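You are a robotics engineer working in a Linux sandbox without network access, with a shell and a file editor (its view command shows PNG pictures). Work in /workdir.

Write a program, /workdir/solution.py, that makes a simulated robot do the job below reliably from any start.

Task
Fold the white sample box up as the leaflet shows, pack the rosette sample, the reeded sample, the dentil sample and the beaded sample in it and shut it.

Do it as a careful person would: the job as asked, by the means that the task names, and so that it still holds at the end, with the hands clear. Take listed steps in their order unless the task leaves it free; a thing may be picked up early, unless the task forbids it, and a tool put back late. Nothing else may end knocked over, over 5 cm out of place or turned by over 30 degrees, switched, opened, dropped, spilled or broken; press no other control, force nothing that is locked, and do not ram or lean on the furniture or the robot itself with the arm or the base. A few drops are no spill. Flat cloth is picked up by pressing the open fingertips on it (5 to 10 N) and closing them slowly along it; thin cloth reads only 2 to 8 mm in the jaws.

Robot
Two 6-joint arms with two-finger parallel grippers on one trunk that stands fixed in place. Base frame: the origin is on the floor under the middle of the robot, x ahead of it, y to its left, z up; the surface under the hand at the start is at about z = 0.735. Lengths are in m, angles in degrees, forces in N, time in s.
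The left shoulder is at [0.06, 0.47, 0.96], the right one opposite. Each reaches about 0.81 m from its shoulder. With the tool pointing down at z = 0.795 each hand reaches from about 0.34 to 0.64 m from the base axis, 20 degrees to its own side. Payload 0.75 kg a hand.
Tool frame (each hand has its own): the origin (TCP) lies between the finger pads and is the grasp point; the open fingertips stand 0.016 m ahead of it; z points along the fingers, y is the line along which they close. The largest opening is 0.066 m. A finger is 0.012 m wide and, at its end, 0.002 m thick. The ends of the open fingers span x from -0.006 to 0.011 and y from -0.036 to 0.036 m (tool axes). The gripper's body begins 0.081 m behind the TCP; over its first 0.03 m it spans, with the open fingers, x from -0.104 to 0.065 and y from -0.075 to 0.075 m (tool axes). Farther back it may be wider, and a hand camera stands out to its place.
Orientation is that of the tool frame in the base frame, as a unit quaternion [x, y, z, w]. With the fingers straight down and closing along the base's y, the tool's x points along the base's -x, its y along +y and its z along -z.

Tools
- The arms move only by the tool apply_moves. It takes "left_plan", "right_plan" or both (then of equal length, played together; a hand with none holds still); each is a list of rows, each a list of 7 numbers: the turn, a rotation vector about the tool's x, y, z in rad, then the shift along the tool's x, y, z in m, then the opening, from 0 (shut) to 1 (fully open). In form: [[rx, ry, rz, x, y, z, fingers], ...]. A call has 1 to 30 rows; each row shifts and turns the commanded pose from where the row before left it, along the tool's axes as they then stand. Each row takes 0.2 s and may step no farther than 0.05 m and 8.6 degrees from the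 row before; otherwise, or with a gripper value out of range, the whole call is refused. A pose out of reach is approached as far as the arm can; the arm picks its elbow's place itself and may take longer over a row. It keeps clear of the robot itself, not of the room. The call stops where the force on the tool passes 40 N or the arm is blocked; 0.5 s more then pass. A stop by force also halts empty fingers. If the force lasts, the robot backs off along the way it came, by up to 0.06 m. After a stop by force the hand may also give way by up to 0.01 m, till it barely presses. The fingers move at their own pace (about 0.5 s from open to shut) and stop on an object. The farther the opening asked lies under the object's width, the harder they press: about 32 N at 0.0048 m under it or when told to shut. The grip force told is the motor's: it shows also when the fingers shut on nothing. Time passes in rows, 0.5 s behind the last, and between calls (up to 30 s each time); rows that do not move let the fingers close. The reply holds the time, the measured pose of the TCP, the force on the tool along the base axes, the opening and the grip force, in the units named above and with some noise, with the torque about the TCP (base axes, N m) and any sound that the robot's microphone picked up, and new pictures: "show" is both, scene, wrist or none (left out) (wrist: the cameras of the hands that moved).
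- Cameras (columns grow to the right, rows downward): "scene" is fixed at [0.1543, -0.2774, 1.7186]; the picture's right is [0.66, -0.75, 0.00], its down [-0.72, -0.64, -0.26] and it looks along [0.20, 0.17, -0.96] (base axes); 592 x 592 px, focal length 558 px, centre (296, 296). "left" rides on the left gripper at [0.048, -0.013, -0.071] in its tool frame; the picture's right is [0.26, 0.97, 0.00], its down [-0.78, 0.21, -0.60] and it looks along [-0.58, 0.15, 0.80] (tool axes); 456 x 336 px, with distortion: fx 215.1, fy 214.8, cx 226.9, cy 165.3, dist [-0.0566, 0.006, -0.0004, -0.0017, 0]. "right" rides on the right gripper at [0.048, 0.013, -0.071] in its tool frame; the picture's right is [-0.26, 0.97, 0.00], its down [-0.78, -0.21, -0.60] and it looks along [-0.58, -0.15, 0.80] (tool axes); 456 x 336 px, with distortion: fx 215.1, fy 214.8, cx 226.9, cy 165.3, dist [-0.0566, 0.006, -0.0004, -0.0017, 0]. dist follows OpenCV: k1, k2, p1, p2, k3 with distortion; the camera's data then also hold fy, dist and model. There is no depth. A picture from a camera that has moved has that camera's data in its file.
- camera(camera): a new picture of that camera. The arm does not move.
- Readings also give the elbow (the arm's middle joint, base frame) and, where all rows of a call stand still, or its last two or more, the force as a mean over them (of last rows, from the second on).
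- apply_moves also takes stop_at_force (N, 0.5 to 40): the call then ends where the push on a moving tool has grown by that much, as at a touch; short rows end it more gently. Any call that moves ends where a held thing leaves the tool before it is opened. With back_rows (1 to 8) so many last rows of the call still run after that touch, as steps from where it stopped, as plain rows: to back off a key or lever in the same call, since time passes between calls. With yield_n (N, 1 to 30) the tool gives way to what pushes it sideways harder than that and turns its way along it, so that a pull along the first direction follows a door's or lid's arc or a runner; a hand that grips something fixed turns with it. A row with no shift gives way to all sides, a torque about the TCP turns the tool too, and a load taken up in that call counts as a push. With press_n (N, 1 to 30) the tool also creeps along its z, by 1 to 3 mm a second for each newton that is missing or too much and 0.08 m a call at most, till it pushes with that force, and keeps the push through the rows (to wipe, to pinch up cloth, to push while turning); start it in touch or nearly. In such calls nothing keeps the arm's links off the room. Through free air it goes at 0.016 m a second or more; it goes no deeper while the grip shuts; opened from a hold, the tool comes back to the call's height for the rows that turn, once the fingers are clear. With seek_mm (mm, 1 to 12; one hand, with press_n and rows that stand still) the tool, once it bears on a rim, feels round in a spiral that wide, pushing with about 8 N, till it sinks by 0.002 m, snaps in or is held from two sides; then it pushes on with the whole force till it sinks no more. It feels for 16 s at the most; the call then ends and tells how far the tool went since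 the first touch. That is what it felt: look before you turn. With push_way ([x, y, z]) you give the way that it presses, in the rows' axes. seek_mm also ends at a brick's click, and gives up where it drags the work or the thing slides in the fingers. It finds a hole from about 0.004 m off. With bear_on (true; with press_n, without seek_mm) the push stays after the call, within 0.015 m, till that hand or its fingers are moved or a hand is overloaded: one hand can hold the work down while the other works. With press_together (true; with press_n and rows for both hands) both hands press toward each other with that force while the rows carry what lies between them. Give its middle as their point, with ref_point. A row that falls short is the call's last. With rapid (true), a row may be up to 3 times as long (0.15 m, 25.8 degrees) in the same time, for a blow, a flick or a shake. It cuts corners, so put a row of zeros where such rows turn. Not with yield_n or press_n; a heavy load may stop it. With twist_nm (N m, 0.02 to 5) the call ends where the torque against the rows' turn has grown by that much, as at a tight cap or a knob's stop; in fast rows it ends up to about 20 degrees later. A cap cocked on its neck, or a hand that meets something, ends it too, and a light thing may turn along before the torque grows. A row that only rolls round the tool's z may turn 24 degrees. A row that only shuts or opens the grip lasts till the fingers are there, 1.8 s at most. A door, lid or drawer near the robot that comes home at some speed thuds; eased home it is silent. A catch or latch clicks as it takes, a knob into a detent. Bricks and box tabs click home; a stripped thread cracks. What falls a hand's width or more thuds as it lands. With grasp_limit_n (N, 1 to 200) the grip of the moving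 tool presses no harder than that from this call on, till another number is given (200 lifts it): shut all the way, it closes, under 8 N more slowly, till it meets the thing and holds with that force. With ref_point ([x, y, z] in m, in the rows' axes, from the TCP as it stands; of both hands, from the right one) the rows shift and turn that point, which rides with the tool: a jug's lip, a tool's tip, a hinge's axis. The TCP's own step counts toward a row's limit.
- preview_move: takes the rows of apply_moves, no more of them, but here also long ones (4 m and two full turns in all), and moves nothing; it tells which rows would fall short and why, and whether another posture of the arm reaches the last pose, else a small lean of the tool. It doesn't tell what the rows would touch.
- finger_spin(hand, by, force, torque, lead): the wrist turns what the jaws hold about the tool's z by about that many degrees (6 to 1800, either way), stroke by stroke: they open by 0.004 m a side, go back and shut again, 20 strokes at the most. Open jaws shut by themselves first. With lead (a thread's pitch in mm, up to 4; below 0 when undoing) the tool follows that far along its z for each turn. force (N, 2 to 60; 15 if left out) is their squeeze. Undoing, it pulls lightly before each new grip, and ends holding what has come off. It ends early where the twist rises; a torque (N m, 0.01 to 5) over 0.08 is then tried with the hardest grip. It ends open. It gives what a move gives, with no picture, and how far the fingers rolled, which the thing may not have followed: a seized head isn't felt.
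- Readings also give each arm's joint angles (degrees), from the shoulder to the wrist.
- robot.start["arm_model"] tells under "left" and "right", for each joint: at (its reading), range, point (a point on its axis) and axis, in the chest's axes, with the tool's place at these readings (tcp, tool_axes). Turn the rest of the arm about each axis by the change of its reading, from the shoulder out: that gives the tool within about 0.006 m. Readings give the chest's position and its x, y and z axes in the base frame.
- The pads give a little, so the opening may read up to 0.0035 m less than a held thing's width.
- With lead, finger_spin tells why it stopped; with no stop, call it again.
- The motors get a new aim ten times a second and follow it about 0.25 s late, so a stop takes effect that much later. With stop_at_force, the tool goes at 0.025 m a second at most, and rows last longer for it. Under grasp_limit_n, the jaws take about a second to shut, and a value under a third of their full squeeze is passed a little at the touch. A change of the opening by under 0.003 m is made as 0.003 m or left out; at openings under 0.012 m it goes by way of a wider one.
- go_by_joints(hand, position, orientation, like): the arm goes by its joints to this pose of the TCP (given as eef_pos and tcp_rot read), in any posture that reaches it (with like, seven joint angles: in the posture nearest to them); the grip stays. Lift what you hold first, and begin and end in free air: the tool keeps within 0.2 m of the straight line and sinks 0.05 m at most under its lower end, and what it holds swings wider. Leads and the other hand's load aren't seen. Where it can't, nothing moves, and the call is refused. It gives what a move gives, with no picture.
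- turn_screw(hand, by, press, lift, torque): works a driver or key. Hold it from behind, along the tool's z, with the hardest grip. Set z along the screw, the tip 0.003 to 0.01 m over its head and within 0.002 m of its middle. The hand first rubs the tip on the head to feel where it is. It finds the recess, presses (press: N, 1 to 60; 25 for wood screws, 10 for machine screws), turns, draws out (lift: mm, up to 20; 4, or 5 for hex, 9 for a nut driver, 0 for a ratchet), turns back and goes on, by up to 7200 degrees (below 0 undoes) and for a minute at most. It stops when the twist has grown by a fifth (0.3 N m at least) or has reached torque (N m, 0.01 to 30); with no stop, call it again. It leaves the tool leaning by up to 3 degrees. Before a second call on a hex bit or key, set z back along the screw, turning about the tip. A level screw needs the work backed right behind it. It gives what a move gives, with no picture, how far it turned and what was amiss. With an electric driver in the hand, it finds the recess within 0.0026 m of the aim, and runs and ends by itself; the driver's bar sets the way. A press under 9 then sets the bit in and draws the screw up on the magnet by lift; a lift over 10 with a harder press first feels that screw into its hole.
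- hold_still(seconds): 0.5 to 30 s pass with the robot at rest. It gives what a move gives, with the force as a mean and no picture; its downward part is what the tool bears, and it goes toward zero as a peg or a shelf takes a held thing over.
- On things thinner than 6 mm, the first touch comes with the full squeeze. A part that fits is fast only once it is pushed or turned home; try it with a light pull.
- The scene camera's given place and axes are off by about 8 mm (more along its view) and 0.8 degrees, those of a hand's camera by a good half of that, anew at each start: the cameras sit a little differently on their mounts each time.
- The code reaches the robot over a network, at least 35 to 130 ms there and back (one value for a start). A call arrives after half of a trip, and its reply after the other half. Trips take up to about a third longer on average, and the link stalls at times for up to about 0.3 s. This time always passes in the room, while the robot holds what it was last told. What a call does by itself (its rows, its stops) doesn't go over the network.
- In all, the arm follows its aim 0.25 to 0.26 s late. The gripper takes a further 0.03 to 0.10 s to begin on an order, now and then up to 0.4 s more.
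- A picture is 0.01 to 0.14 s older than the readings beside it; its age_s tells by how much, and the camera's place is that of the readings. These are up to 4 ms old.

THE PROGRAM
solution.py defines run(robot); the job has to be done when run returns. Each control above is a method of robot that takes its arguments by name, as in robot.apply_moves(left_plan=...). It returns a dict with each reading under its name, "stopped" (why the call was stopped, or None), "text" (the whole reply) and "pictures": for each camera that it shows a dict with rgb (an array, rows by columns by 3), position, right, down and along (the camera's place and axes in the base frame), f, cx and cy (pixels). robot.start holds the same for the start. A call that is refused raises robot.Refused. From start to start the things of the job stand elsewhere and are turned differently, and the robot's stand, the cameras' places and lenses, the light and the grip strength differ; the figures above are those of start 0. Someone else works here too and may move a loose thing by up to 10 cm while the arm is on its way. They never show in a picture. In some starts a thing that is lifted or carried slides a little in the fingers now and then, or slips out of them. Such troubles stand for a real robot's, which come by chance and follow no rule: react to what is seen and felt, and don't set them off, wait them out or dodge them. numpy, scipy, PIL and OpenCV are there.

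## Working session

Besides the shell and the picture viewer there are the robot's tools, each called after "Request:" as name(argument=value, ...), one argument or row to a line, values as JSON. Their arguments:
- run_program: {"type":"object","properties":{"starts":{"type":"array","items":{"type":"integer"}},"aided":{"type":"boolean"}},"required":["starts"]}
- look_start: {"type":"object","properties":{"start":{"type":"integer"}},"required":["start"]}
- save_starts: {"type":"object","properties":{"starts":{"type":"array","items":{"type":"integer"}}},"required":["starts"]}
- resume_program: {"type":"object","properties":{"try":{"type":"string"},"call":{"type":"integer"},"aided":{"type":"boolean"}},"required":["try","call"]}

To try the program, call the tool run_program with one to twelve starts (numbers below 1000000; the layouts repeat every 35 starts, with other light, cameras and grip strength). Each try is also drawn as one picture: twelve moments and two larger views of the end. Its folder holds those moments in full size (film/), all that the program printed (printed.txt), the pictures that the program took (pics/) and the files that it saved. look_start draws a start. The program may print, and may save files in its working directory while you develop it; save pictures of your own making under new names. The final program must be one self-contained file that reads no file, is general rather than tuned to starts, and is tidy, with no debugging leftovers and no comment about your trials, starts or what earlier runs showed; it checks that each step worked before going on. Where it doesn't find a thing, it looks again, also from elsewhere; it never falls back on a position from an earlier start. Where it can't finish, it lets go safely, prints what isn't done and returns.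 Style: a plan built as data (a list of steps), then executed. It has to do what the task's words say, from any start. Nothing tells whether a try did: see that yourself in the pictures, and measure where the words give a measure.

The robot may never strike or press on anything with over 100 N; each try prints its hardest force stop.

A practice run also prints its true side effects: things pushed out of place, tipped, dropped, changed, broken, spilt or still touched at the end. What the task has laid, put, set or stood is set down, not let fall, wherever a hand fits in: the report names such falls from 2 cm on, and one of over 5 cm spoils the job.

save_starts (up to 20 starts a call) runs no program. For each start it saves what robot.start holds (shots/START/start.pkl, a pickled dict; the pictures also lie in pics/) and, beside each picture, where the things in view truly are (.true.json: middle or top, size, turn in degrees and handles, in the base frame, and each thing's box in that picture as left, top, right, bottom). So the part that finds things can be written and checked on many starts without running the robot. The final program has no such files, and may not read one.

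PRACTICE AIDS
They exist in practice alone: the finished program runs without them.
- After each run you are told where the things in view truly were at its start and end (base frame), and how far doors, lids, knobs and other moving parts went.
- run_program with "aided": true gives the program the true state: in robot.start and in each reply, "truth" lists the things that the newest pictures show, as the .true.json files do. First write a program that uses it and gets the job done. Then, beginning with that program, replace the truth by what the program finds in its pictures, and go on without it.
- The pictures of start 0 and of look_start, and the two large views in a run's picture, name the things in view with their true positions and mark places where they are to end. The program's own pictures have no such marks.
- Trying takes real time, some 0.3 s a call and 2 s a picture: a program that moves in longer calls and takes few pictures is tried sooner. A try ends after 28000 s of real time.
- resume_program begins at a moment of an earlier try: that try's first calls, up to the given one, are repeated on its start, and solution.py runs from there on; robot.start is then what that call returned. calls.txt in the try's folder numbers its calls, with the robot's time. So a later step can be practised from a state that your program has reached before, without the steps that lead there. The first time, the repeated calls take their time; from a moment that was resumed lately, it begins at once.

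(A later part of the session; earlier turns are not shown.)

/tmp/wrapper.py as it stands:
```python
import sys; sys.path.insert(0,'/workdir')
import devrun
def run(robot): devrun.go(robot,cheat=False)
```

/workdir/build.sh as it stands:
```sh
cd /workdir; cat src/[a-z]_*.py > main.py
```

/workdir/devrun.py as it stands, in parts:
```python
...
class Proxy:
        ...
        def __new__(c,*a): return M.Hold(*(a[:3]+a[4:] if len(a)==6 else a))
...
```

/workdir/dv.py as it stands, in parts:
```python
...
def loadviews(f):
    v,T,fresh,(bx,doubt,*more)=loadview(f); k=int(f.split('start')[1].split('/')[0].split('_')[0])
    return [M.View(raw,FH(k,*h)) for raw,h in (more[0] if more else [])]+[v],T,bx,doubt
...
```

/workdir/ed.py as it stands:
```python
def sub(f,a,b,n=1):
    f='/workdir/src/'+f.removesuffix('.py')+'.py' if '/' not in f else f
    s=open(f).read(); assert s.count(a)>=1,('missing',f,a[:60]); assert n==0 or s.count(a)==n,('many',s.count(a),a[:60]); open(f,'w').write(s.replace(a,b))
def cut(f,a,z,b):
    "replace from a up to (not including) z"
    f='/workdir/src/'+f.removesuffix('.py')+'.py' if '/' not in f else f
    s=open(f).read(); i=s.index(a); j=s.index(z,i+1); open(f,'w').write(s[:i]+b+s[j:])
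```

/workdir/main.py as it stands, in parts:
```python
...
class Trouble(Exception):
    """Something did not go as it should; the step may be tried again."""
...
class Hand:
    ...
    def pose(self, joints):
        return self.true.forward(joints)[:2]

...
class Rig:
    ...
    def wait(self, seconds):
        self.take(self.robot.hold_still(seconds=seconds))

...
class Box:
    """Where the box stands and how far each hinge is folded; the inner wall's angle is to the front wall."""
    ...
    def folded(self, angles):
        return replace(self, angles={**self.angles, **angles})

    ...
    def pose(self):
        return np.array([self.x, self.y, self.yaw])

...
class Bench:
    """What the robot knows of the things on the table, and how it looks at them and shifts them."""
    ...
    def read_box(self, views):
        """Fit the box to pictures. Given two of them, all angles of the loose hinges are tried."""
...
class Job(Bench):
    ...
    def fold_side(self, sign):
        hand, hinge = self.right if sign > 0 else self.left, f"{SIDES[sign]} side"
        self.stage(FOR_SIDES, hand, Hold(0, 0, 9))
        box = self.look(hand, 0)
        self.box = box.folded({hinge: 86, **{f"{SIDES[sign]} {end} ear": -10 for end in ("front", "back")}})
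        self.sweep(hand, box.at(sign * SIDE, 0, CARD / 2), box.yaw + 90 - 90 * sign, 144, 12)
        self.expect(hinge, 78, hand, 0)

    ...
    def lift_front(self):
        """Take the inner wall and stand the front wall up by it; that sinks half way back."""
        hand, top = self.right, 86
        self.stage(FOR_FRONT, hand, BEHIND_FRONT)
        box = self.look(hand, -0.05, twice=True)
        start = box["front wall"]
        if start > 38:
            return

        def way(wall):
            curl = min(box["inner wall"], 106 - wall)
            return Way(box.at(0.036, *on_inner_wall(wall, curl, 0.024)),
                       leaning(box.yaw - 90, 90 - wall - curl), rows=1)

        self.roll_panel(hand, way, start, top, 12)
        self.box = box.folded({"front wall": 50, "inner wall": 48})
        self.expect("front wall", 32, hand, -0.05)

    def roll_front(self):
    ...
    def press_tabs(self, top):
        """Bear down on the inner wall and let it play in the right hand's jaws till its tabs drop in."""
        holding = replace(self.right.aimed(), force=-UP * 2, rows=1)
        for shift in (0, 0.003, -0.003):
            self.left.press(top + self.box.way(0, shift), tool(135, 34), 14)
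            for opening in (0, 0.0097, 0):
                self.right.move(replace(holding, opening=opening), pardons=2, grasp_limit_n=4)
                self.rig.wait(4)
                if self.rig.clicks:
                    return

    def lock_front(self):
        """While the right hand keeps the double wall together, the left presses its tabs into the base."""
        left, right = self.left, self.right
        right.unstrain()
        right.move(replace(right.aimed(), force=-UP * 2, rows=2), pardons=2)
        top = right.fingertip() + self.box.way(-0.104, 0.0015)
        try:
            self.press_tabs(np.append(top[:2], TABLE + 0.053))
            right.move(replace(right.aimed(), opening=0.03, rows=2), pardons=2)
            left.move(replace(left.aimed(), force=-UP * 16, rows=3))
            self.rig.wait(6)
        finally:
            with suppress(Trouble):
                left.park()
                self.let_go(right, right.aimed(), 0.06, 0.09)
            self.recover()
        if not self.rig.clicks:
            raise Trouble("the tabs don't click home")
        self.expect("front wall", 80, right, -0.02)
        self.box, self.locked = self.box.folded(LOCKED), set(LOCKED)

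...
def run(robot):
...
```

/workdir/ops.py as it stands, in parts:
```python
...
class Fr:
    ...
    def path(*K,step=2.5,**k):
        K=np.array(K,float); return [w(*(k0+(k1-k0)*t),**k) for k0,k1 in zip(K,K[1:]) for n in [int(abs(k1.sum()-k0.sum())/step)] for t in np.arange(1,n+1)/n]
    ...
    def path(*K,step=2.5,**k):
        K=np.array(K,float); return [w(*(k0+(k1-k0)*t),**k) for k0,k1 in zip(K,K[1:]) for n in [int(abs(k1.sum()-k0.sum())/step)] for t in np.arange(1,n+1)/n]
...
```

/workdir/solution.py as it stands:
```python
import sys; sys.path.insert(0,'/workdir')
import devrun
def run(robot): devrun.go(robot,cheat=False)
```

```bash
cd /workdir; sed -n 150,493p src/a_base.py
```

```text
        """What the joints bear of a force on a point of the tool."""
        _, axes, jacobian = self.forward(joints)
        return jacobian.T @ np.append(force, np.cross(axes @ point, force))

    def own_weight(self, joints):
        return self.torques(joints, -UP * 9, PALM) + np.eye(6)[1] * 4 * np.sin(joints[1] + 0.2)

    def margin(self, joints):
        """Degrees left to the nearest joint limit."""
        return np.degrees(min((joints - self.limits[:, 0]).min(), (self.limits[:, 1] - joints).min()))


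@dataclass
class Way:
    """Where a fingertip is to be: that of finger +1 or -1, or with 0 the middle between them."""
    point: np.ndarray
    axes: np.ndarray
    opening: float = 0.0
    finger: int = 0
    force: np.ndarray = field(default_factory=lambda: np.zeros(3))
    rows: int = 0               # rows to get there in; 0 takes as many as the distance asks for
    squeeze: bool = False       # order the jaws shut, though they stand at the opening

    @property
    def tip(self):
        return FINGERTIP + [0, self.finger * self.opening / 2, 0]

    @property
    def tcp(self):
        return self.point - self.axes @ self.tip

    def shifted(self, by, **changes):
        return replace(self, point=self.point + by, **changes)

    def backed(self, distance, **changes):
        """Drawn back along the fingers."""
        return self.shifted(-self.axes[:, 2] * distance, **changes)


Command = namedtuple("Command", "place axes order")         # a pose of the TCP as it is read, and the jaws' order


def in_rows(starts, queue):
    """Split the hands' commands into steps that are short enough for one row each."""
    for ends in queue:
        moves = [(start, end.place - start.place, rotvec(start.axes.T @ end.axes), end.order)
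                 for start, end in zip(starts, ends)]
        count = max(max(np.linalg.norm(shift) / 0.049, np.degrees(np.linalg.norm(turn)) / 8.5)
                    for _, shift, turn, _ in moves) + 1
        for t in steps(0, 1, count):
            yield [Command(start.place + shift * t, start.axes @ turned(turn * t), order)
                   for start, shift, turn, order in moves]
        starts = ends


def row_between(start, end):
    return [*rotvec(start.axes.T @ end.axes).tolist(), *(start.axes.T @ (end.place - start.place)).tolist(), end.order]


class Hand:
    """One arm, moved in true coordinates with its friction, sag and zero errors taken out."""

    def __init__(self, rig, side):
        self.rig, self.side = rig, side
        self.sign = 1 if side == "left" else -1
        self.arm = self.true = Arm(rig.reply, side)         # as it is read, and as it is
        self.mount = np.zeros(6)                            # shift and turn of the camera from its told place
        self.sag = np.zeros(6)
        self.tip, self.order = FINGERTIP, 1.0
        self.parked = self.unsure = False
        self.sent = self.holding(self.joints())
        self.unstrain()

    def reading(self, name):
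        return self.rig.reply[f"{self.side}_{name}"]

    @property
    def opening(self):
        return self.reading("opening")

    def joints(self):
        """The read joint angles, refined by the finer reading of the TCP."""
        joints = np.radians(self.reading("joint angles"))[JOINTS]
        place, _, jacobian = self.arm.forward(joints)
        linear = jacobian[:3]
        miss = np.array(self.reading("eef_pos")) - place
        return joints + linear.T @ np.linalg.solve(linear @ linear.T + 0.01 * np.eye(3), miss)

    def pose(self, joints):
        return self.true.forward(joints)[:2]

    def fingertip(self, joints=None):
        place, axes = self.pose(self.joints() if joints is None else joints)
        return place + axes @ self.tip

    def aimed(self):
        """The present aim, as a way without force."""
        place, axes = self.pose(self.aim)
        return Way(place + axes @ FINGERTIP, axes, self.order * WIDEST)

    def holding(self, joints):
        """The command that holds the arm in a posture against its weight alone."""
        return Command(*self.arm.forward(joints - DROOP * self.arm.own_weight(joints) - self.sag)[:2], self.order)

    def unstrain(self):
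        """From now on aim at where the hand is."""
        self.aim, self.drift, self.extra, self.force = self.joints(), np.zeros(6), np.zeros(6), np.zeros(3)
        self.order = self.sent.order

    def follow(self, place, axes, joints):
        joints = self.true.inverse(place, axes, joints)
        if self.arm.margin(joints) < -20:
            raise Trouble("a place lies beyond the joints' limits")
        return joints

    def posture(self, way):
        """Joints that reach a way with the elbow up and the wrist not flipped."""
        arm = self.true
        shoulder, elbow, wrist = arm.points[[1, 2, 4]]
        length = np.linalg.norm(elbow - shoulder) + np.linalg.norm(wrist - elbow)

        def bearing(point):
            x, y, z = reach = point - shoulder
            slope = np.arccos(min(0.99, np.linalg.norm(reach) / length))
            return np.array([-self.sign * np.arctan2(y, x), -np.arctan2(z, np.hypot(x, y)) - slope, 2 * slope])

        goal = way.tcp + way.axes @ arm.tool.T @ (wrist - arm.tcp)
        joints = np.append(arm.rest[:3] + bearing(goal) - bearing(wrist), np.zeros(3))
        turn = Rotation.from_matrix(arm.forward(joints)[1].T @ way.axes)
        joints[3:] = turn.as_euler("ZYZ") * [-self.sign, 1, -self.sign]
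        return self.follow(way.tcp, way.axes, joints)

    def margin(self, ways):
        """Degrees left to the joints' limits along a path; negative where it can't be followed."""
        try:
            path = [self.posture(ways[0])]
            for way in ways[1:]:
                path.append(self.follow(way.tcp, way.axes, path[-1]))
        except Trouble:
            return -20.0
        return min(self.arm.margin(joints) - 2000 * np.linalg.norm(self.pose(joints)[0] - way.tcp)
                   for joints, way in zip(path, ways))

    def command(self, joints, order, force):
        """The command that brings the joints to an aim and makes the fingertip push with a force."""
        joints = np.clip(joints, *(self.arm.limits + [0.02, -0.02]).T)
        self.drift = np.clip(self.drift + (joints - self.aim) / np.radians(0.04), -1, 1)
        self.aim, self.order, self.force, self.parked = joints, float(np.clip(order, 0, 1)), force, False
        friction = (SLACK + SLACK_GAIN * np.abs(self.arm.own_weight(joints))) * self.drift
        return self.holding(joints + friction + self.arm.torques(joints, force, self.tip) / STIFFNESS + self.extra)

    def commands_to(self, way, stride=0.02):
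        """Commands that take the fingertip straight to a way."""
        self.tip = way.tip
        start, frame = self.fingertip(self.aim), self.pose(self.aim)[1]
        turn, order, force = rotvec(frame.T @ way.axes), self.order, self.force
        count = way.rows or np.ceil(max(np.linalg.norm(way.point - start) / stride,
                                        np.degrees(np.linalg.norm(turn)) / 6))
        commands = []
        for t in steps(0, 1, count):
            axes = frame @ turned(turn * t)
            joints = self.follow(start + (way.point - start) * t - axes @ way.tip, axes, self.aim)
            shut = way.squeeze or not way.opening
            commands.append(self.command(joints, 0 if shut else order + (way.opening / WIDEST - order) * t,
                                         force + (way.force - force) * t))
        return commands

    def move(self, *ways, stride=0.02, free=False, **options):
        """Go through ways. After a move in free air the arm's sag is measured anew."""
        if free:
            self.extra = np.zeros(6)
        with self.rig.planning(self):
            commands = [command for way in ways for command in self.commands_to(way, stride)]
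        self.rig.play({self: commands}, **options)
        if free:
            self.learn_sag()

    def learn_sag(self):
        error = self.joints() - self.aim
        if np.abs(error).max() < np.radians(1.2):
            self.sag = self.sag + 0.2 * error

    def settle(self, within=0.0012):
        """Nudge the joints till the fingertip is where it should be; one that turns back stays short."""
        for _ in range(4):
            if np.linalg.norm(self.fingertip() - self.fingertip(self.aim)) < within:
                return
            error = self.aim - self.joints()
            off = np.abs(error) > np.radians([0.05, 0.06, 0.07, 0.12, 0.12, 0.5])
            nudge = error * off * np.where(np.sign(error) * self.drift > 0.5, 1, -0.5)
            self.extra = np.clip(self.extra + nudge, -0.02, 0.02)
            self.drift = np.where(off, np.sign(error), self.drift)
            self.rig.play({self: [self.command(self.aim, self.order, self.force)]})

    def travel(self, way, height=0.11, **options):
        """Draw back to a height over the table, cross over and come down along the fingers."""
        def raised(low):
            return low.backed(max(0, TABLE + height - low.point[2]) / max(0.5, -low.axes[2, 2]), rows=0)

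        self.lift()
        self.extra = np.zeros(6)
        with self.rig.planning(self):
            commands = self.commands_to(raised(self.aimed()), 0.03)
            top, start, order = raised(way), self.aim, self.order
            end = self.posture(top)
            count = max(np.degrees(np.abs(end - start).max()) / 7,
                        np.linalg.norm(top.point - self.fingertip(start)) / 0.035) + 1
            commands += [self.command(start + (end - start) * t, order + (way.opening / WIDEST - order) * t,
                                      np.zeros(3)) for t in steps(0, 1, count)]
            commands += self.commands_to(replace(way, rows=0), 0.025)
        self.rig.play({self: commands}, **options)
        self.learn_sag()

    def approach(self, way, over=0.03, **options):
        """Travel to a way near a surface, slowly at the end, and settle there."""
        self.travel(way.shifted(UP * over), **options)
        self.move(way, stride=0.008, free=True)
        self.settle()

    def press(self, point, axes, force):
        """Set the shut fingertips on a point and bear down on it."""
        way = Way(point, axes, rows=3)
        self.travel(way.shifted(UP * 0.03))
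        self.move(way.shifted(UP * 0.006, rows=0), stride=0.008, free=True)
        self.settle(0.002)
        self.move(way, replace(way, force=-UP * force))

    @property
    def pressing(self):
        return self.force[2] < -4

    def lift(self, height=0.02):
        """Come off what the hand bears on, in one row so as not to drag it."""
        if self.pressing:
            way = self.aimed()
            outward = (way.point - self.arm.points[1]) * [1, 1, 0]
            self.move(way.shifted(UP * height + outward / np.linalg.norm(outward) * 0.006, rows=1))

    @property
    def rest(self):
        return Way(np.array([0.33, 0.3 * self.sign, TABLE + 0.19]), tool(90), WIDEST)

    def park(self, height=0.11):
        if not self.parked:
            self.travel(self.rest, height)
            self.parked = True
        if self.unsure:
            self.start()

    def start(self):
        """Go to rest by the joints, from when on the commanded pose is known exactly."""
        joints = self.posture(self.rest)
        place, axes, _ = self.arm.forward(joints)
        self.rig.take(self.rig.robot.go_by_joints(
            hand=self.side, position=place.tolist(), orientation=Rotation.from_matrix(axes).as_quat().tolist(),
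            like=np.insert(np.degrees(joints), 2, 0).tolist()))
        self.drift, self.aim, self.sent = np.sign(joints - self.aim), joints, Command(place, axes, self.order)
        self.parked, self.unsure = True, False


class Rig:
    """The link to the robot, with its latest reply."""

    def __init__(self, robot):
        self.robot, self.reply = robot, robot.start
        self.clicks = 0
        self.left, self.right = Hand(self, "left"), Hand(self, "right")

    def other(self, hand):
        return self.right if hand is self.left else self.left

    @contextmanager
    def planning(self, *hands):
        """Leave the hands as they were if their moves can't be planned."""
        before = [dict(vars(hand)) for hand in hands]
        try:
            yield
        except Trouble:
            for hand, state in zip(hands, before):
                vars(hand).update(state)
            raise

    def take(self, reply):
        self.reply = reply
        self.clicks += sum(line.count("click") for line in re.findall(r"heard:.*", reply["text"]))

    def wait(self, seconds):
        self.take(self.robot.hold_still(seconds=seconds))

    def send(self, hands, rows, options):
        """Make one call, and tell how many of its rows ran and whether the last of them fell short."""
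        self.take(self.robot.apply_moves(**options, **{
            f"{hand.side}_plan": list(map(row_between, (hand.sent, *commands), commands))
            for hand, commands in zip(hands, zip(*rows))}))
        short = re.search(r"(\w+) hand out of reach.*?row (\d+).*?short by ([\d.]+) m", self.reply["text"])
        stopped = self.reply["stopped"]
        done = int((re.findall(r"row (\d+)", stopped) or [1])[0] if stopped else short[2] if short else len(rows))
        for hand, commands in zip(hands, zip(*rows)):
            before, hand.sent = (hand.sent, *commands)[done - 1:done + 1]
            if short and short[1] == hand.side:
                back = before.place - hand.sent.place
                share = min(1, float(short[3]) / (np.linalg.norm(back) + 1e-9))
                hand.sent, hand.unsure = hand.sent._replace(place=hand.sent.place + back * share), True
        return done, bool(short)

    def play(self, plans, pardons=0, **options):
        """Send one hand or both through commands. A stop raises Trouble, but it is pardoned so many
        times if the robot only believes that it has lost something."""
        total = max(len(commands) for commands in plans.values())
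        padded = (commands + commands[-1:] * (total - len(commands)) for commands in plans.values())
        queue = list(in_rows([hand.sent for hand in plans], zip(*padded)))
        while queue:
            done, short = self.send(list(plans), queue[:30], options)
            queue = queue[done:]
            if self.reply["stopped"]:
                return self.after_stop(dict(zip(plans, zip(*queue))), pardons)
            if short:
                return self.after_falling_short(plans)

    def after_stop(self, left_over, pardons):
        """At a stop the robot commands both hands to stay where they are."""
        stopped, hands = self.reply["stopped"], (self.left, self.right)
        slipped = "held thing" in stopped
        plans = {hand: list(left_over.get(hand, [hand.sent])) for hand in hands}
        for hand in hands:
            hand.unsure, hand.sent = True, hand.holding(hand.joints())._replace(order=hand.sent.order)
        if slipped and pardons:
            return self.play(plans, pardons - 1)
        for hand in hands:
            hand.unstrain()
        raise (Slipped if slipped else Trouble)(stopped)

    @staticmethod
    def after_falling_short(plans):
        if any(np.linalg.norm(hand.sent.place - commands[-1].place) > 0.012 for hand, commands in plans.items()):
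            for hand in plans:
                hand.unstrain()
            raise Trouble("an arm can't get to its place")

    def together(self, left_ways, right_ways):
        with self.planning(self.left, self.right):
            plans = {hand: [command for way in ways for command in hand.commands_to(way)]
                     for hand, ways in ((self.left, left_ways), (self.right, right_ways))}
        self.play(plans)
```

```bash
cd /workdir; cat > t41.py <<'E'
from dv import *
import re
from multiprocessing import Pool
def one(run):
    L=open(run+'/log.txt').read(); c=[(int(a),n,int(b)) for a,n,b in re.findall(r'== (\d+) (.*?) call (\d+)',L)]
    out=[]
    for i,(a,n,b) in enumerate(c):
        if not n.startswith('stand the front'): continue
        e=c[i+1][2]
        for f in [f for f in sorted(glob.glob(run+'/views/*_box.pkl')) if b<int(f.split('/')[-1][:4])<=e]:
            vs,T,(pose,ang),_=loadviews(f)
            if len(vs)<2: continue
            s=f"{run[-8:]} true {T['front wall']['now']:.0f}/{T['inner wall']['now']:.0f} prior {ang.get('front wall',0):.0f}/{ang.get('inner wall',0):.0f}"
            for top in(180,112):
                B=M.Bench.__new__(M.Bench); B.box=M.Box(*pose,ang); B.locked=set(); B.loose={"front wall":(0,96),"inner wall":(0,top)}
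                r=B.read_box(vs); t=T['box']
                s+=f" | {top}: {r.box['front wall']:.0f}/{r.box['inner wall']:.0f} m{r.matched:.0f} a{r.agreement:.2f} d{1000*np.linalg.norm(r.box.pose[:2]-t['centre'][:2]):.1f}"
            out.append(s)
    return out
with Pool(4) as p:
    for o in p.imap(one,sorted(glob.glob('runs/060_start*'))): print('\n'.join(o),flush=True)
E
nproc; time python t41.py; grep -n "def fit_box" -A55 src/c_vision.py | head -120
```

```text
2
start176 true 0/26 prior 0/72 | 180: 3/70 m475 a0.95 d8.2 | 112: 3/70 m475 a0.95 d8.2
start176 true 43/21 prior 50/48 | 180: 45/62 m498 a0.92 d7.5 | 112: 45/62 m498 a0.92 d7.5
start177 true 0/22 prior 0/70 | 180: 4/68 m454 a0.94 d3.6 | 112: 4/68 m454 a0.94 d3.6
start177 true 44/18 prior 50/48 | 180: 41/132 m498 a0.92 d2.8 | 112: 47/64 m453 a0.91 d2.7
start178 true 0/21 prior 0/70 | 180: 4/69 m377 a0.94 d5.8 | 112: 4/69 m377 a0.94 d5.8
start178 true 42/18 prior 50/48 | 180: 41/150 m345 a0.87 d7.0 | 112: 48/64 m251 a0.84 d5.7
start179 true 0/62 prior 0/75 | 180: 0/73 m427 a0.94 d6.5 | 112: 0/73 m427 a0.94 d6.5
start179 true 45/48 prior 50/48 | 180: 44/69 m311 a0.86 d5.4 | 112: 44/69 m311 a0.86 d5.4
start180 true 0/20 prior 0/70 | 180: 1/70 m557 a0.94 d6.1 | 112: 1/70 m557 a0.94 d6.1
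start180 true 43/18 prior 50/48 | 180: 42/148 m495 a0.91 d5.3 | 112: 47/59 m502 a0.95 d5.9
start182 true 0/56 prior 0/74 | 180: 1/72 m459 a0.93 d2.7 | 112: 1/72 m459 a0.93 d2.7
start182 true 44/49 prior 50/48 | 180: 44/63 m535 a0.95 d3.5 | 112: 44/63 m535 a0.95 d3.5
start183 true 0/58 prior 0/75 | 180: 1/74 m430 a0.94 d1.8 | 112: 1/74 m430 a0.94 d1.8
start183 true 44/48 prior 50/48 | 180: 36/141 m500 a0.90 d3.2 | 112: 45/61 m343 a0.93 d1.8
start183 true 52/77 prior 90/180 | 180: 49/144 m811 a1.00 d1.1 | 112: 55/97 m769 a0.99 d2.2
start183 true 52/77 prior 47/148 | 180: 53/115 m531 a0.94 d2.0 | 112: 53/115 m531 a0.94 d2.0
start185 true 0/58 prior 0/75 | 180: 0/73 m425 a0.94 d5.8 | 112: 0/73 m425 a0.94 d5.8
start185 true 45/47 prior 50/48 | 180: 44/63 m331 a0.94 d5.9 | 112: 44/63 m331 a0.94 d5.9
start186 true 0/62 prior 0/74 | 180: -1/73 m405 a0.94 d0.9 | 112: -1/73 m405 a0.94 d0.9
start186 true 46/53 prior 50/48 | 180: 38/140 m520 a0.91 d0.6 | 112: 45/62 m356 a0.92 d1.1
start187 true 0/66 prior 0/75 | 180: -0/73 m433 a0.95 d1.3 | 112: -0/73 m433 a0.95 d1.3
start187 true 46/56 prior 50/48 | 180: 44/64 m470 a0.91 d1.5 | 112: 44/64 m470 a0.91 d1.5
start188 true 0/64 prior 0/75 | 180: 1/72 m432 a0.94 d1.4 | 112: 1/72 m432 a0.94 d1.4
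start188 true 46/51 prior 50/48 | 180: 35/142 m494 a0.90 d2.7 | 112: 51/57 m334 a0.93 d1.5
start190 true 0/22 prior 0/70 | 180: 3/69 m482 a0.94 d3.5 | 112: 3/69 m482 a0.94 d3.5
start190 true 45/17 prior 50/48 | 180: 42/149 m465 a0.89 d3.9 | 112: 49/63 m356 a0.87 d4.3
211:def fit_box(views, box, hinges=(), camera_slack=(0.0004, 0.002), box_slack=(0.02, 5.0), reach=8.0):
212-    """Pull the box's silhouette onto the pictures' edges: its pose, some hinges and the camera give way."""
213-    slack = np.repeat([*camera_slack, *box_slack, 5.0], [3, 3, 2, 1, len(hinges)])
214-    told, state = [view.camera for view in views], np.zeros(len(slack))
215-
216-    def unpack(state):
217-        change = state * slack
218-        angles = {name: box[name] + angle for name, angle in zip(hinges, change[9:])}
219-        return [camera.nudged(change) for camera in told], box.placed(box.pose + change[6:9]).folded(angles)
220-
221-    def misses(state):
222-        cameras, moved = unpack(state)
223-        return np.concatenate([((camera.project(moved.rim(camera.place)[0][chosen]) - targets) * normals).sum(axis=1)
224-                               for camera, (chosen, normals, targets) in zip(cameras, pairs)])
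225-
226-    for within in np.geomspace(reach, 1.0, 9):
227-        cameras, moved = unpack(state)
228-        pairs = []
229-        for view, camera in zip(views, cameras):
230-            chosen, pixels, normals = camera.silhouette(moved)
231-            gaps, targets = view.nearest_edges(pixels, normals, 2 * within + 3)
232-            near = gaps < 2 * within + 1
233-            pairs.append((chosen[near], normals[near], targets[near]))
234-        miss = misses(state)
235-        if len(miss) < 20:
236-            return Fit(box, told[0], None, 0, 0.0)
237-        jacobian = np.column_stack([(misses(state + step) - miss) / 0.001 for step in np.eye(len(state)) * 0.001])
238-        weighted = jacobian.T / (2 * (miss ** 2 + (within / 2) ** 2)) / 4
239-        information = weighted @ jacobian
240-        state = state - np.linalg.solve(information + np.eye(len(state)), weighted @ miss + state)
241-    cameras, moved = unpack(state)
242-    matched, wrong = int((np.abs(miss) < 1).sum()), 1
243-    for view, camera in zip(views, cameras):
244-        _, pixels, normals = camera.silhouette(moved)
245-        inside, outside = pixels - 3 * normals, pixels + 3 * normals
246-        wrong += (sample(view.wood, inside) & sample(camera.cover(moved)[0], pixels - 5 * normals)
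247-                  | sample(view.card, inside) & sample(view.card, outside)).sum()
248-    return Fit(moved, cameras[0], information / np.outer(slack, slack), matched, matched / (matched + wrong))
249-
250-
251-def scan_hinges(views, box, ranges, stride):
252-    """The box with those angles of some hinges whose silhouette the pictures bear out best."""
253-    cameras = [view.camera for view in views]
254-
255-    def support(candidate):
256-        total = 0
257-        for view, camera in zip(views, cameras):
258-            gaps = view.nearest_edges(*camera.silhouette(candidate)[1:], 5)[0]
259-            covered, dark = camera.cover(candidate)
260-            total += np.maximum(0, 1 - gaps / 5).sum() + 0.2 * (
261-                np.count_nonzero(covered & ~dark & view.card) + 0.7 * np.count_nonzero(dark & view.card)
262-                - np.count_nonzero(covered & ~dark & view.wood))
263-        return total
264-
265-    grid = product(*(np.arange(low, high + 1, stride) for low, high in ranges.values()))
266-    best = max((box.folded(dict(zip(ranges, angles))) for angles in grid), key=support)
real	2m1.183s
user	3m53.548s
sys	0m0.347s
```

```bash
cd /workdir; cat > /tmp/e.py <<'E'
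import sys; sys.path.insert(0,'/workdir')
from ed import *
F='/workdir/src/f_fold.py'
s=open(F).read()
def sub(a,b):
    global s
    assert s.count(a)==1,a
    s=s.replace(a,b)
sub('''        self.box = box.folded({"front wall": 50, "inner wall": 48})
''','''        self.box = box.folded({"front wall": 50, "inner wall": 48})
        self.loose = {**self.loose, "inner wall": (0, 112)}
''')
sub('''        for shift in (0, 0.003, -0.003):
''','''        for shift, squeeze in ((0, 4), (0.003, 4), (0, 9)):
''')
sub('''pardons=2, grasp_limit_n=4)
                self.rig.wait(4)
                if self.rig.clicks:
                    return
''','''pardons=2, grasp_limit_n=squeeze)
                self.rig.wait(4)
                if self.rig.clicks:
                    return
        raise Trouble("the tabs don't click home")
''')
sub('''        if not self.rig.clicks:
            raise Trouble("the tabs don't click home")
        self.expect''','''        self.expect''')
open(F,'w').write(s)
E
python /tmp/e.py; sh build.sh; diff main.py /tmp/final_v3.py; awk 'length>120' main.py; grep -n "lock the front" -A40 runs/060_start183/log.txt | cut -c1-220 | head -70
```

```text
1406d1405
<         self.loose = {**self.loose, "inner wall": (0, 112)}
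1445c1444
<         for shift, squeeze in ((0, 4), (0.003, 4), (0, 9)):
---
>         for shift in (0, 0.003, -0.003):
1448c1447
<                 self.right.move(replace(holding, opening=opening), pardons=2, grasp_limit_n=squeeze)
---
>                 self.right.move(replace(holding, opening=opening), pardons=2, grasp_limit_n=4)
1452d1450
<         raise Trouble("the tabs don't click home")
1469a1468,1469
>         if not self.rig.clicks:
>             raise Trouble("the tabs don't click home")
430:== 15 lock the front wall's tabs call 441 t961 real1365
431-442 lock_front:1456 R e[-0.   0.  -0.2] F[1 2 3] op8.5/28 | rs=90
432-443 press>travel>lift:386 L e[ 0.3 -0.3 -3.8] F[ 0  0 -8] op0.0/12 | wt=59
433-444 press_tabs>press>travel:360 L e[-6.4 31.3 14.9] F[-4 10  4] op0.0/12 | iw=120
434-445 press_tabs>press>travel:360 L e[-0.1 -0.  -4.4] F[-6 11  4] op0.0/12 | 
435-446 lock_front>press_tabs>press:373 L e[-0.7  1.1 -3.7] F[ 0 -4  5] op0.0/11 | fw=90
436-447 press_tabs>press>settle:342 L e[-0.3  1.  -2.7] F[ 0  0 -8] op0.0/12 | 
437-448 press_tabs>press>settle:342 L e[ 0.8 -1.8  1.2] F[ 0  2 -7] op0.0/12 | 
438-449 press_tabs>press>settle:342 L e[ 0.8 -1.5  0.3] F[  7 -17  -6] op0.0/12 | 
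439-450 lock_front>press_tabs>press:375 L e[ 0.7 -0.5  0.3] F[ 3 -8 26] op0.0/12 | 
440-451 lock_front>press_tabs:1447 R e[ 0.  -0.2 -0.2] F[1 2 2] op9.0/5 | wt=60 iw=119
441-452 lock_front>press_tabs:1448 | wt=63 iw=116
442-453 lock_front>press_tabs:1447 R e[ 0.   0.7 -0.3] F[1 1 3] op12.0/4 | wt=69 iw=108 rs=88 ls=89 @=0.359,-0.007,-1
443-454 lock_front>press_tabs:1448 | lbe=87
444-455 lock_front>press_tabs:1447 R e[ 0.   0.7 -0.4] F[1 0 3] op12.0/3 | 
445-456 lock_front>press_tabs:1448 | 
446-457 press>travel>lift:386 L e[ 0.6 -0.8  0.9] F[ 0  0 -7] op0.0/12 | wt=65 iw=111
447-458 press_tabs>press>travel:360 L e[-0.9  0.8 -0.6] F[-5 12  5] op0.0/12 | iw=112
448-459 lock_front>press_tabs>press:373 L e[-0.5  1.5 -3.3] F[-1 -2  5] op0.0/12 | 
449-460 press_tabs>press>settle:342 L e[ 1.1  0.5 -2.3] F[  5 -13  -5] op0.0/12 | 
450-461 press_tabs>press>settle:342 L e[ 1.6  0.5 -1.7] F[ 1  0 -8] op0.0/12 | 
451-462 press_tabs>press>settle:342 L e[ 0.7 -0.5 -0.2] F[ 0  0 -8] op0.0/12 | wt=64
452-463 lock_front>press_tabs>press:375 L e[ 1.  -1.3 -0.8] F[-2  5 25] op0.0/12 | wt=70 iw=107
453-464 lock_front>press_tabs:1447 R e[ 0.   0.7 -0.4] F[0 0 4] op11.8/2 | 
454-465 lock_front>press_tabs:1448 | 
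455-466 lock_front>press_tabs:1447 R e[ 0.   0.7 -0.4] F[0 0 3] op11.8/2 | 
456-467 lock_front>press_tabs:1448 | iw=109
457-468 lock_front>press_tabs:1447 R e[-0.1 -0.1 -0.3] F[1 2 2] op10.7/3 | 
458-469 lock_front>press_tabs:1448 | 
459-470 press>travel>lift:386 L e[-0.3  0.3  0.9] F[ 1  0 -8] op0.0/13 | wt=66 iw=112
460-471 press_tabs>press>travel:360 L e[ 1.1 -0.1 -0.4] F[-6 13  3] op0.0/12 | 
461-472 lock_front>press_tabs>press:373 L e[ 0.5  1.2 -3.1] F[-1  1  5] op0.0/12 | 
462-473 press_tabs>press>settle:342 L e[-0.9  1.5 -5.5] F[  5 -15  -7] op0.0/12 | 
463-474 press_tabs>press>settle:342 L e[0.2 0.4 0.5] F[ 3 -4 -9] op0.0/12 | 
464-475 lock_front>press_tabs>press:375 L e[-0.3 -0.5 -2. ] F[-2  3 24] op0.0/13 | wt=67 ls=88
465-476 lock_front>press_tabs:1447 R e[-0.1 -0.3 -0.3] F[-2 -1  2] op10.0/2 | wt=68
466-477 lock_front>press_tabs:1448 | 
467-478 lock_front>press_tabs:1447 R e[-0.  -0.5 -0.3] F[-3 -3  2] op8.5/29 | 
468-479 lock_front>press_tabs:1448 | 
469-480 lock_front>press_tabs:1447 R e[-0.  -0.4 -0.3] F[-4 -5  3] op9.0/5 | 
470-481 lock_front>press_tabs:1448 | 
--
530:== 15 lock the front wall's tabs call 538 t1174 real1786
531-539 lock_front:1456 R e[ 0.   0.  -0.2] F[5 5 2] op8.5/29 | fw=90
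532-540 press>travel>lift:386 L e[ 0.8 -1.2 -0.5] F[ 0  1 -7] op0.0/16 | 
533-541 press_tabs>press>travel:360 L e[-1.3 44.5 13.5] F[-5 12  3] op0.0/16 | wt=60
534-542 press_tabs>press>travel:360 L e[-1.4 -2.2  2.5] F[-5 13  5] op0.0/16 | 
535-543 lock_front>press_tabs>press:373 L e[-0.6 -0.7 -0.1] F[ 1 -2  4] op0.0/15 | iw=119 @=0.355,-0.007,1
536-544 lock_front>press_tabs>press:375 L e[-0.1  0.1 -0.1] F[ 2 -6 28] op0.0/16 | bw=-1
537-545 lock_front>press_tabs:1447 R e[-0.4  0.1 -0.3] F[4 3 1] op9.2/5 | wt=71 iw=109 bw=0
538-546 lock_front>press_tabs:1448 | wt=79 iw=101 rs=89 @=0.355,-0.007,0 heard: click, click
539-547 lock_front:1460 R e[-0.5 -0.1  0.1] F[-1 -2 -1] op30.0/0 | wt=80 iw=100 @=0.354,-0.007,1
540-548 lock_front:1461 L e[ 0.1  1.9 -2.5] F[-1 -1 28] op0.0/15 | wt=83 iw=98
541-549 lock_front:1462 | wt=88 iw=93
542-550 park>travel>lift:386 L e[-0.6 -0.3 -1.6] F[-1  0 -7] op0.0/16 | fw=89 wt=86 @=0.354,-0.005,1
543-551 lock_front>park>travel:360 L e[ 0.6 -0.9 -1. ] F[10 -8 -2] op65.8/0 | 
544-552 lock_front>let_go:1201 R e[-0.8  2.3  1.5] F[ 2  2 -1] op60.0/0 | 
545-553 lock_front>let_go:1202 R e[-0.4  1.2 -2. ] F[ 0 -1 -7] op60.0/0 | 
546-554 lock_front>recover>let_go:1201 R e[-0.1  1.4  0.3] F[-2 -2 -7] op66.0/0 | 
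547-555 lock_front>recover>let_go:1202 R e[-0.4  1.4 -2.1] F[-1  1 -8] op66.0/0 | 
548-556 recover>park>travel:360 R e[ 1.8  0.4 -0.2] F[12  7  0] op66.0/0 | 
549-557 view_of>picture>travel:360 R e[-1.6 -1.5 -0.8] F[-11 -15  -5] op66.0/0 | 
550-558 look>view_of>picture:1011 | 
551-560 view_of>picture>travel:360 R e[-0.6  0.2 -0.4] F[15  8 -3] op66.0/0 | 
552-561 look>view_of>picture:1011 | 
553-  SEE 562 n571 a0.99 0.355,-0.007,0.5 front wall=91 inner wall=84 err[ -0.2  -1.9  -0.5   1.5 -95.3] BAD
554-== 16 get at the lid's edge call 562 t1223 real1909
555-563 stage>park>travel:360 R e[ 1.6 -0.1 -0.8] F[13  6  0] op66.0/0 | 
556-564 view_of>picture>travel:360 L e[-1.4 -2.5  2.1] F[-11  13  -4] op65.8/0 | 
557-565 look>view_of>picture:1011 | 
```

```bash
cd /workdir; cp solution.py /tmp/wrapper.py; cp main.py /tmp/final_v4.py; cp main.py solution.py; python -c "import solution; print(len(solution.PLAN))"; python -m pyflakes solution.py 2>&1 | head
```

```text
28
python3.13: No module named pyflakes
```

Request:
run_program(
  starts=[191,192,193,194,195,196,197,198,199,200,201,202],
)

```text
start 191: the program ran to its end; ended at 1805 s after 839 calls; force stops 0; side effects: none; picture: runs/061_start191/film.png
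truly, at the start (base frame, m): white sample box middle [0.478, 0.208, 0.736], turned 13.0 degrees; rosette sample middle [0.49, -0.117, 0.748], turned 171.0 degrees; white sample box inside top [0.478, 0.21, 0.738], turned 13.0 degrees; reeded sample middle [0.401, -0.103, 0.748], turned 175.0 degrees; dentil sample middle [0.477, -0.2, 0.748], turned 166.0 degrees; beaded sample middle [0.388, -0.186, 0.748], turned 174.0 degrees; sample tray middle [0.439, -0.151, 0.741], turned 171.0 degrees; white sample box left side middle [0.366, 0.182, 0.736], turned to 0.0 degrees (shut 90.0, open 0.0); white sample box left back ear middle [0.345, 0.274, 0.736], turned to 0.0 degrees (shut 90.0, open 0.0); white sample box left front ear middle [0.389, 0.087, 0.736], turned to -0.0 degrees (shut 90.0, open 0.0); white sample box inner wall middle [0.513, 0.064, 0.736], turned to 0.0 degrees (shut 90.0, open 0.0); white sample box back wall middle [0.456, 0.301, 0.736], turned to -0.0 degrees (shut 90.0, open 0.0); white sample box left lid wing middle [0.333, 0.367, 0.736], turned to 0.0 degrees (shut 90.0, open 0.0); white sample box front wall middle [0.501, 0.116, 0.736], turned to -0.0 degrees (shut 90.0, open 0.0); white sample box wall top middle [0.507, 0.09, 0.736], turned to -0.0 degrees (shut 90.0, open 0.0); white sample box lid middle [0.436, 0.389, 0.736], turned to 0.0 degrees (shut 90.0, open 0.0)
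truly, at the end (base frame, m): white sample box back wall middle [0.358, 0.151, 0.76], turned to 87.3 degrees (shut 90.0, open 0.0); white sample box lid middle [0.357, 0.085, 0.783], turned to 92.7 degrees (shut 90.0, open 0.0); sample tray middle [0.443, -0.158, 0.741], turned 171.0 degrees; white sample box left lid wing middle [0.27, 0.084, 0.766], turned to 88.8 degrees (shut 90.0, open 0.0); white sample box left side middle [0.265, 0.08, 0.76], turned to 89.2 degrees (shut 90.0, open 0.0); white sample box right side middle [0.449, 0.076, 0.76], turned to 89.2 degrees (shut 90.0, open 0.0); white sample box wall top middle [0.355, 0.009, 0.784], turned to 89.0 degrees (shut 90.0, open 0.0); white sample box lid flap middle [0.356, 0.018, 0.764], turned to 86.8 degrees (shut 90.0, open 0.0); white sample box inner wall middle [0.355, 0.013, 0.761], turned to 90.2 degrees (shut 90.0, open 0.0); white sample box front wall middle [0.355, 0.006, 0.76], turned to 89.4 degrees (shut 90.0, open 0.0)
truly, parts that move: white sample box left side turns from 90 (shut) to 0 (open) degrees: 0 at the start, 0 to 147.3 on the way, 89.2 at the end; white sample box left back ear turns from 90 (shut) to 0 (open) degrees: 0 at the start, -30.5 to 146.6 on the way, 89.4 at the end; white sample box left front ear turns from 90 (shut) to 0 (open) degrees: -0 at the start, -30.5 to 147.4 on the way, 89.6 at the end; white sample box inner wall turns from 90 (shut) to 0 (open) degrees: 0 at the start, 0 to 109.6 on the way, 90.2 at the end; white sample box back wall turns from 90 (shut) to 0 (open) degrees: -0 at the start, -0.8 to 90.5 on the way, 87.3 at the end; white sample box left lid wing turns from 90 (shut) to 0 (open) degrees: 0 at the start, 0 to 150.5 on the way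, 88.8 at the end; white sample box front wall turns from 90 (shut) to 0 (open) degrees: -0 at the start, -0.9 to 90.6 on the way, 89.4 at the end; white sample box wall top turns from 90 (shut) to 0 (open) degrees: -0 at the start, -0.4 to 97.7 on the way, 89 at the end
roll the front wall over: the jaws read 14 mm in place of 10
The box is folded, packed and shut.

start 192: the program ran to its end; ended at 1778 s after 831 calls; force stops 2, the hardest at 40 N; side effects: none; picture: runs/061_start192/film.png
truly, at the start (base frame, m): white sample box middle [0.36, 0.097, 0.736], turned -13.0 degrees; rosette sample middle [0.344, -0.247, 0.748], turned -51.0 degrees; white sample box inside top [0.361, 0.099, 0.738], turned -13.0 degrees; reeded sample middle [0.401, -0.317, 0.748], turned -47.0 degrees; dentil sample middle [0.41, -0.194, 0.748], turned -56.0 degrees; beaded sample middle [0.466, -0.264, 0.748], turned -48.0 degrees; sample tray middle [0.405, -0.255, 0.741], turned -51.0 degrees; white sample box left front ear middle [0.226, 0.028, 0.736], turned to -0.0 degrees (shut 90.0, open 0.0); white sample box front wall middle [0.339, 0.004, 0.736], turned to -0.0 degrees (shut 90.0, open 0.0); white sample box wall top middle [0.333, -0.022, 0.736], turned to -0.0 degrees (shut 90.0, open 0.0); white sample box inner wall middle [0.327, -0.048, 0.736], turned to 0.0 degrees (shut 90.0, open 0.0); white sample box left side middle [0.248, 0.123, 0.736], turned to 0.0 degrees (shut 90.0, open 0.0); white sample box right front ear middle [0.451, -0.024, 0.736], turned to -0.0 degrees (shut 90.0, open 0.0); white sample box left back ear middle [0.27, 0.215, 0.736], turned to 0.0 degrees (shut 90.0, open 0.0); white sample box back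 wall middle [0.382, 0.19, 0.736], turned to -0.0 degrees (shut 90.0, open 0.0); white sample box right side middle [0.473, 0.071, 0.736], turned to 0.0 degrees (shut 90.0, open 0.0)
truly, at the end (base frame, m): white sample box middle [0.346, -0.024, 0.736], turned 0.0 degrees; rosette sample middle [0.3, 0.011, 0.747], turned -6.0 degrees; white sample box inside top [0.346, -0.023, 0.738], turned 0.0 degrees; reeded sample middle [0.394, 0.006, 0.747], turned -90.0 degrees; dentil sample middle [0.3, -0.046, 0.747], turned -90.0 degrees; beaded sample middle [0.351, -0.048, 0.747], turned -90.0 degrees; sample tray middle [0.406, -0.259, 0.741], turned -51.0 degrees; white sample box wall top middle [0.346, -0.093, 0.784], turned to 85.7 degrees (shut 90.0, open 0.0); white sample box front wall middle [0.346, -0.096, 0.76], turned to 89.4 degrees (shut 90.0, open 0.0); white sample box inner wall middle [0.346, -0.089, 0.761], turned to 93.4 degrees (shut 90.0, open 0.0); white sample box lid flap middle [0.346, -0.085, 0.764], turned to 86.8 degrees (shut 90.0, open 0.0); white sample box left front ear middle [0.283, -0.093, 0.76], turned to 89.6 degrees (shut 90.0, open 0.0); white sample box back wall middle [0.345, 0.048, 0.76], turned to 87.3 degrees (shut 90.0, open 0.0); white sample box left back ear middle [0.28, 0.044, 0.76], turned to 89.4 degrees (shut 90.0, open 0.0); white sample box lid middle [0.346, -0.017, 0.783], turned to 92.7 degrees (shut 90.0, open 0.0); white sample box right back ear middle [0.411, 0.044, 0.76], turned to 89.4 degrees (shut 90.0, open 0.0)
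truly, parts that move: white sample box left front ear turns from 90 (shut) to 0 (open) degrees: -0 at the start, -27.9 to 145.2 on the way, 89.6 at the end; white sample box front wall turns from 90 (shut) to 0 (open) degrees: -0 at the start, -1.4 to 90.6 on the way, 89.4 at the end; white sample box wall top turns from 90 (shut) to 0 (open) degrees: -0 at the start, -0.4 to 88.8 on the way, 85.7 at the end; white sample box inner wall turns from 90 (shut) to 0 (open) degrees: 0 at the start, 0 to 134.4 on the way, 93.4 at the end; white sample box left side turns from 90 (shut) to 0 (open) degrees: 0 at the start, 0 to 146.4 on the way, 89.2 at the end; white sample box right front ear turns from 90 (shut) to 0 (open) degrees: -0 at the start, -35.7 to 147.3 on the way, 89.6 at the end; white sample box left back ear turns from 90 (shut) to 0 (open) degrees: 0 at the start, -27.9 to 147 on the way, 89.4 at the end; white sample box back wall turns from 90 (shut) to 0 (open) degrees: -0 at the start, -2.1 to 90.5 on the way, 87.3 at the end
The box is folded, packed and shut.

start 193: the program ran to its end; ended at 1735 s after 857 calls; force stops 1, the hardest at 58 N; side effects: none; picture: runs/061_start193/film.png
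truly, at the start (base frame, m): white sample box middle [0.38, 0.21, 0.736], turned -8.0 degrees; rosette sample middle [0.391, -0.24, 0.748], turned 124.0 degrees; white sample box inside top [0.38, 0.212, 0.738], turned -8.0 degrees; reeded sample middle [0.341, -0.166, 0.748], turned 128.0 degrees; dentil sample middle [0.322, -0.288, 0.748], turned 119.0 degrees; beaded sample middle [0.271, -0.213, 0.748], turned 127.0 degrees; white sample box inner wall middle [0.359, 0.063, 0.736], turned to 0.0 degrees (shut 90.0, open 0.0); white sample box wall top middle [0.363, 0.09, 0.736], turned to -0.0 degrees (shut 90.0, open 0.0); white sample box front wall middle [0.366, 0.116, 0.736], turned to -0.0 degrees (shut 90.0, open 0.0); white sample box left front ear middle [0.252, 0.13, 0.736], turned to -0.0 degrees (shut 90.0, open 0.0); white sample box right front ear middle [0.48, 0.098, 0.736], turned to -0.0 degrees (shut 90.0, open 0.0); sample tray middle [0.331, -0.227, 0.741], turned 124.0 degrees; white sample box left side middle [0.266, 0.227, 0.736], turned to 0.0 degrees (shut 90.0, open 0.0); white sample box right side middle [0.494, 0.194, 0.736], turned to 0.0 degrees (shut 90.0, open 0.0); white sample box back wall middle [0.393, 0.305, 0.736], turned to -0.0 degrees (shut 90.0, open 0.0); white sample box left back ear middle [0.279, 0.32, 0.736], turned to 0.0 degrees (shut 90.0, open 0.0)
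truly, at the end (base frame, m): white sample box middle [0.345, 0.003, 0.736], turned -2.0 degrees; rosette sample middle [0.301, 0.037, 0.747], turned 167.0 degrees; white sample box inside top [0.345, 0.004, 0.738], turned -2.0 degrees; reeded sample middle [0.395, 0.032, 0.747], turned 87.0 degrees; dentil sample middle [0.3, -0.02, 0.747], turned 87.0 degrees; beaded sample middle [0.351, -0.021, 0.747], turned 88.0 degrees; sample tray middle [0.336, -0.23, 0.741], turned 125.0 degrees; white sample box back wall middle [0.348, 0.075, 0.76], turned to 87.3 degrees (shut 90.0, open 0.0); white sample box wall top middle [0.343, -0.066, 0.784], turned to 85.3 degrees (shut 90.0, open 0.0); white sample box left back ear middle [0.282, 0.073, 0.76], turned to 89.4 degrees (shut 90.0, open 0.0); white sample box front wall middle [0.343, -0.069, 0.76], turned to 89.4 degrees (shut 90.0, open 0.0); white sample box inner wall middle [0.343, -0.062, 0.761], turned to 93.8 degrees (shut 90.0, open 0.0); white sample box right back ear middle [0.413, 0.069, 0.76], turned to 89.4 degrees (shut 90.0, open 0.0); white sample box lid flap middle [0.343, -0.058, 0.765], turned to 86.9 degrees (shut 90.0, open 0.0); white sample box left front ear middle [0.28, -0.064, 0.76], turned to 89.6 degrees (shut 90.0, open 0.0); white sample box lid middle [0.345, 0.01, 0.784], turned to 92.6 degrees (shut 90.0, open 0.0)
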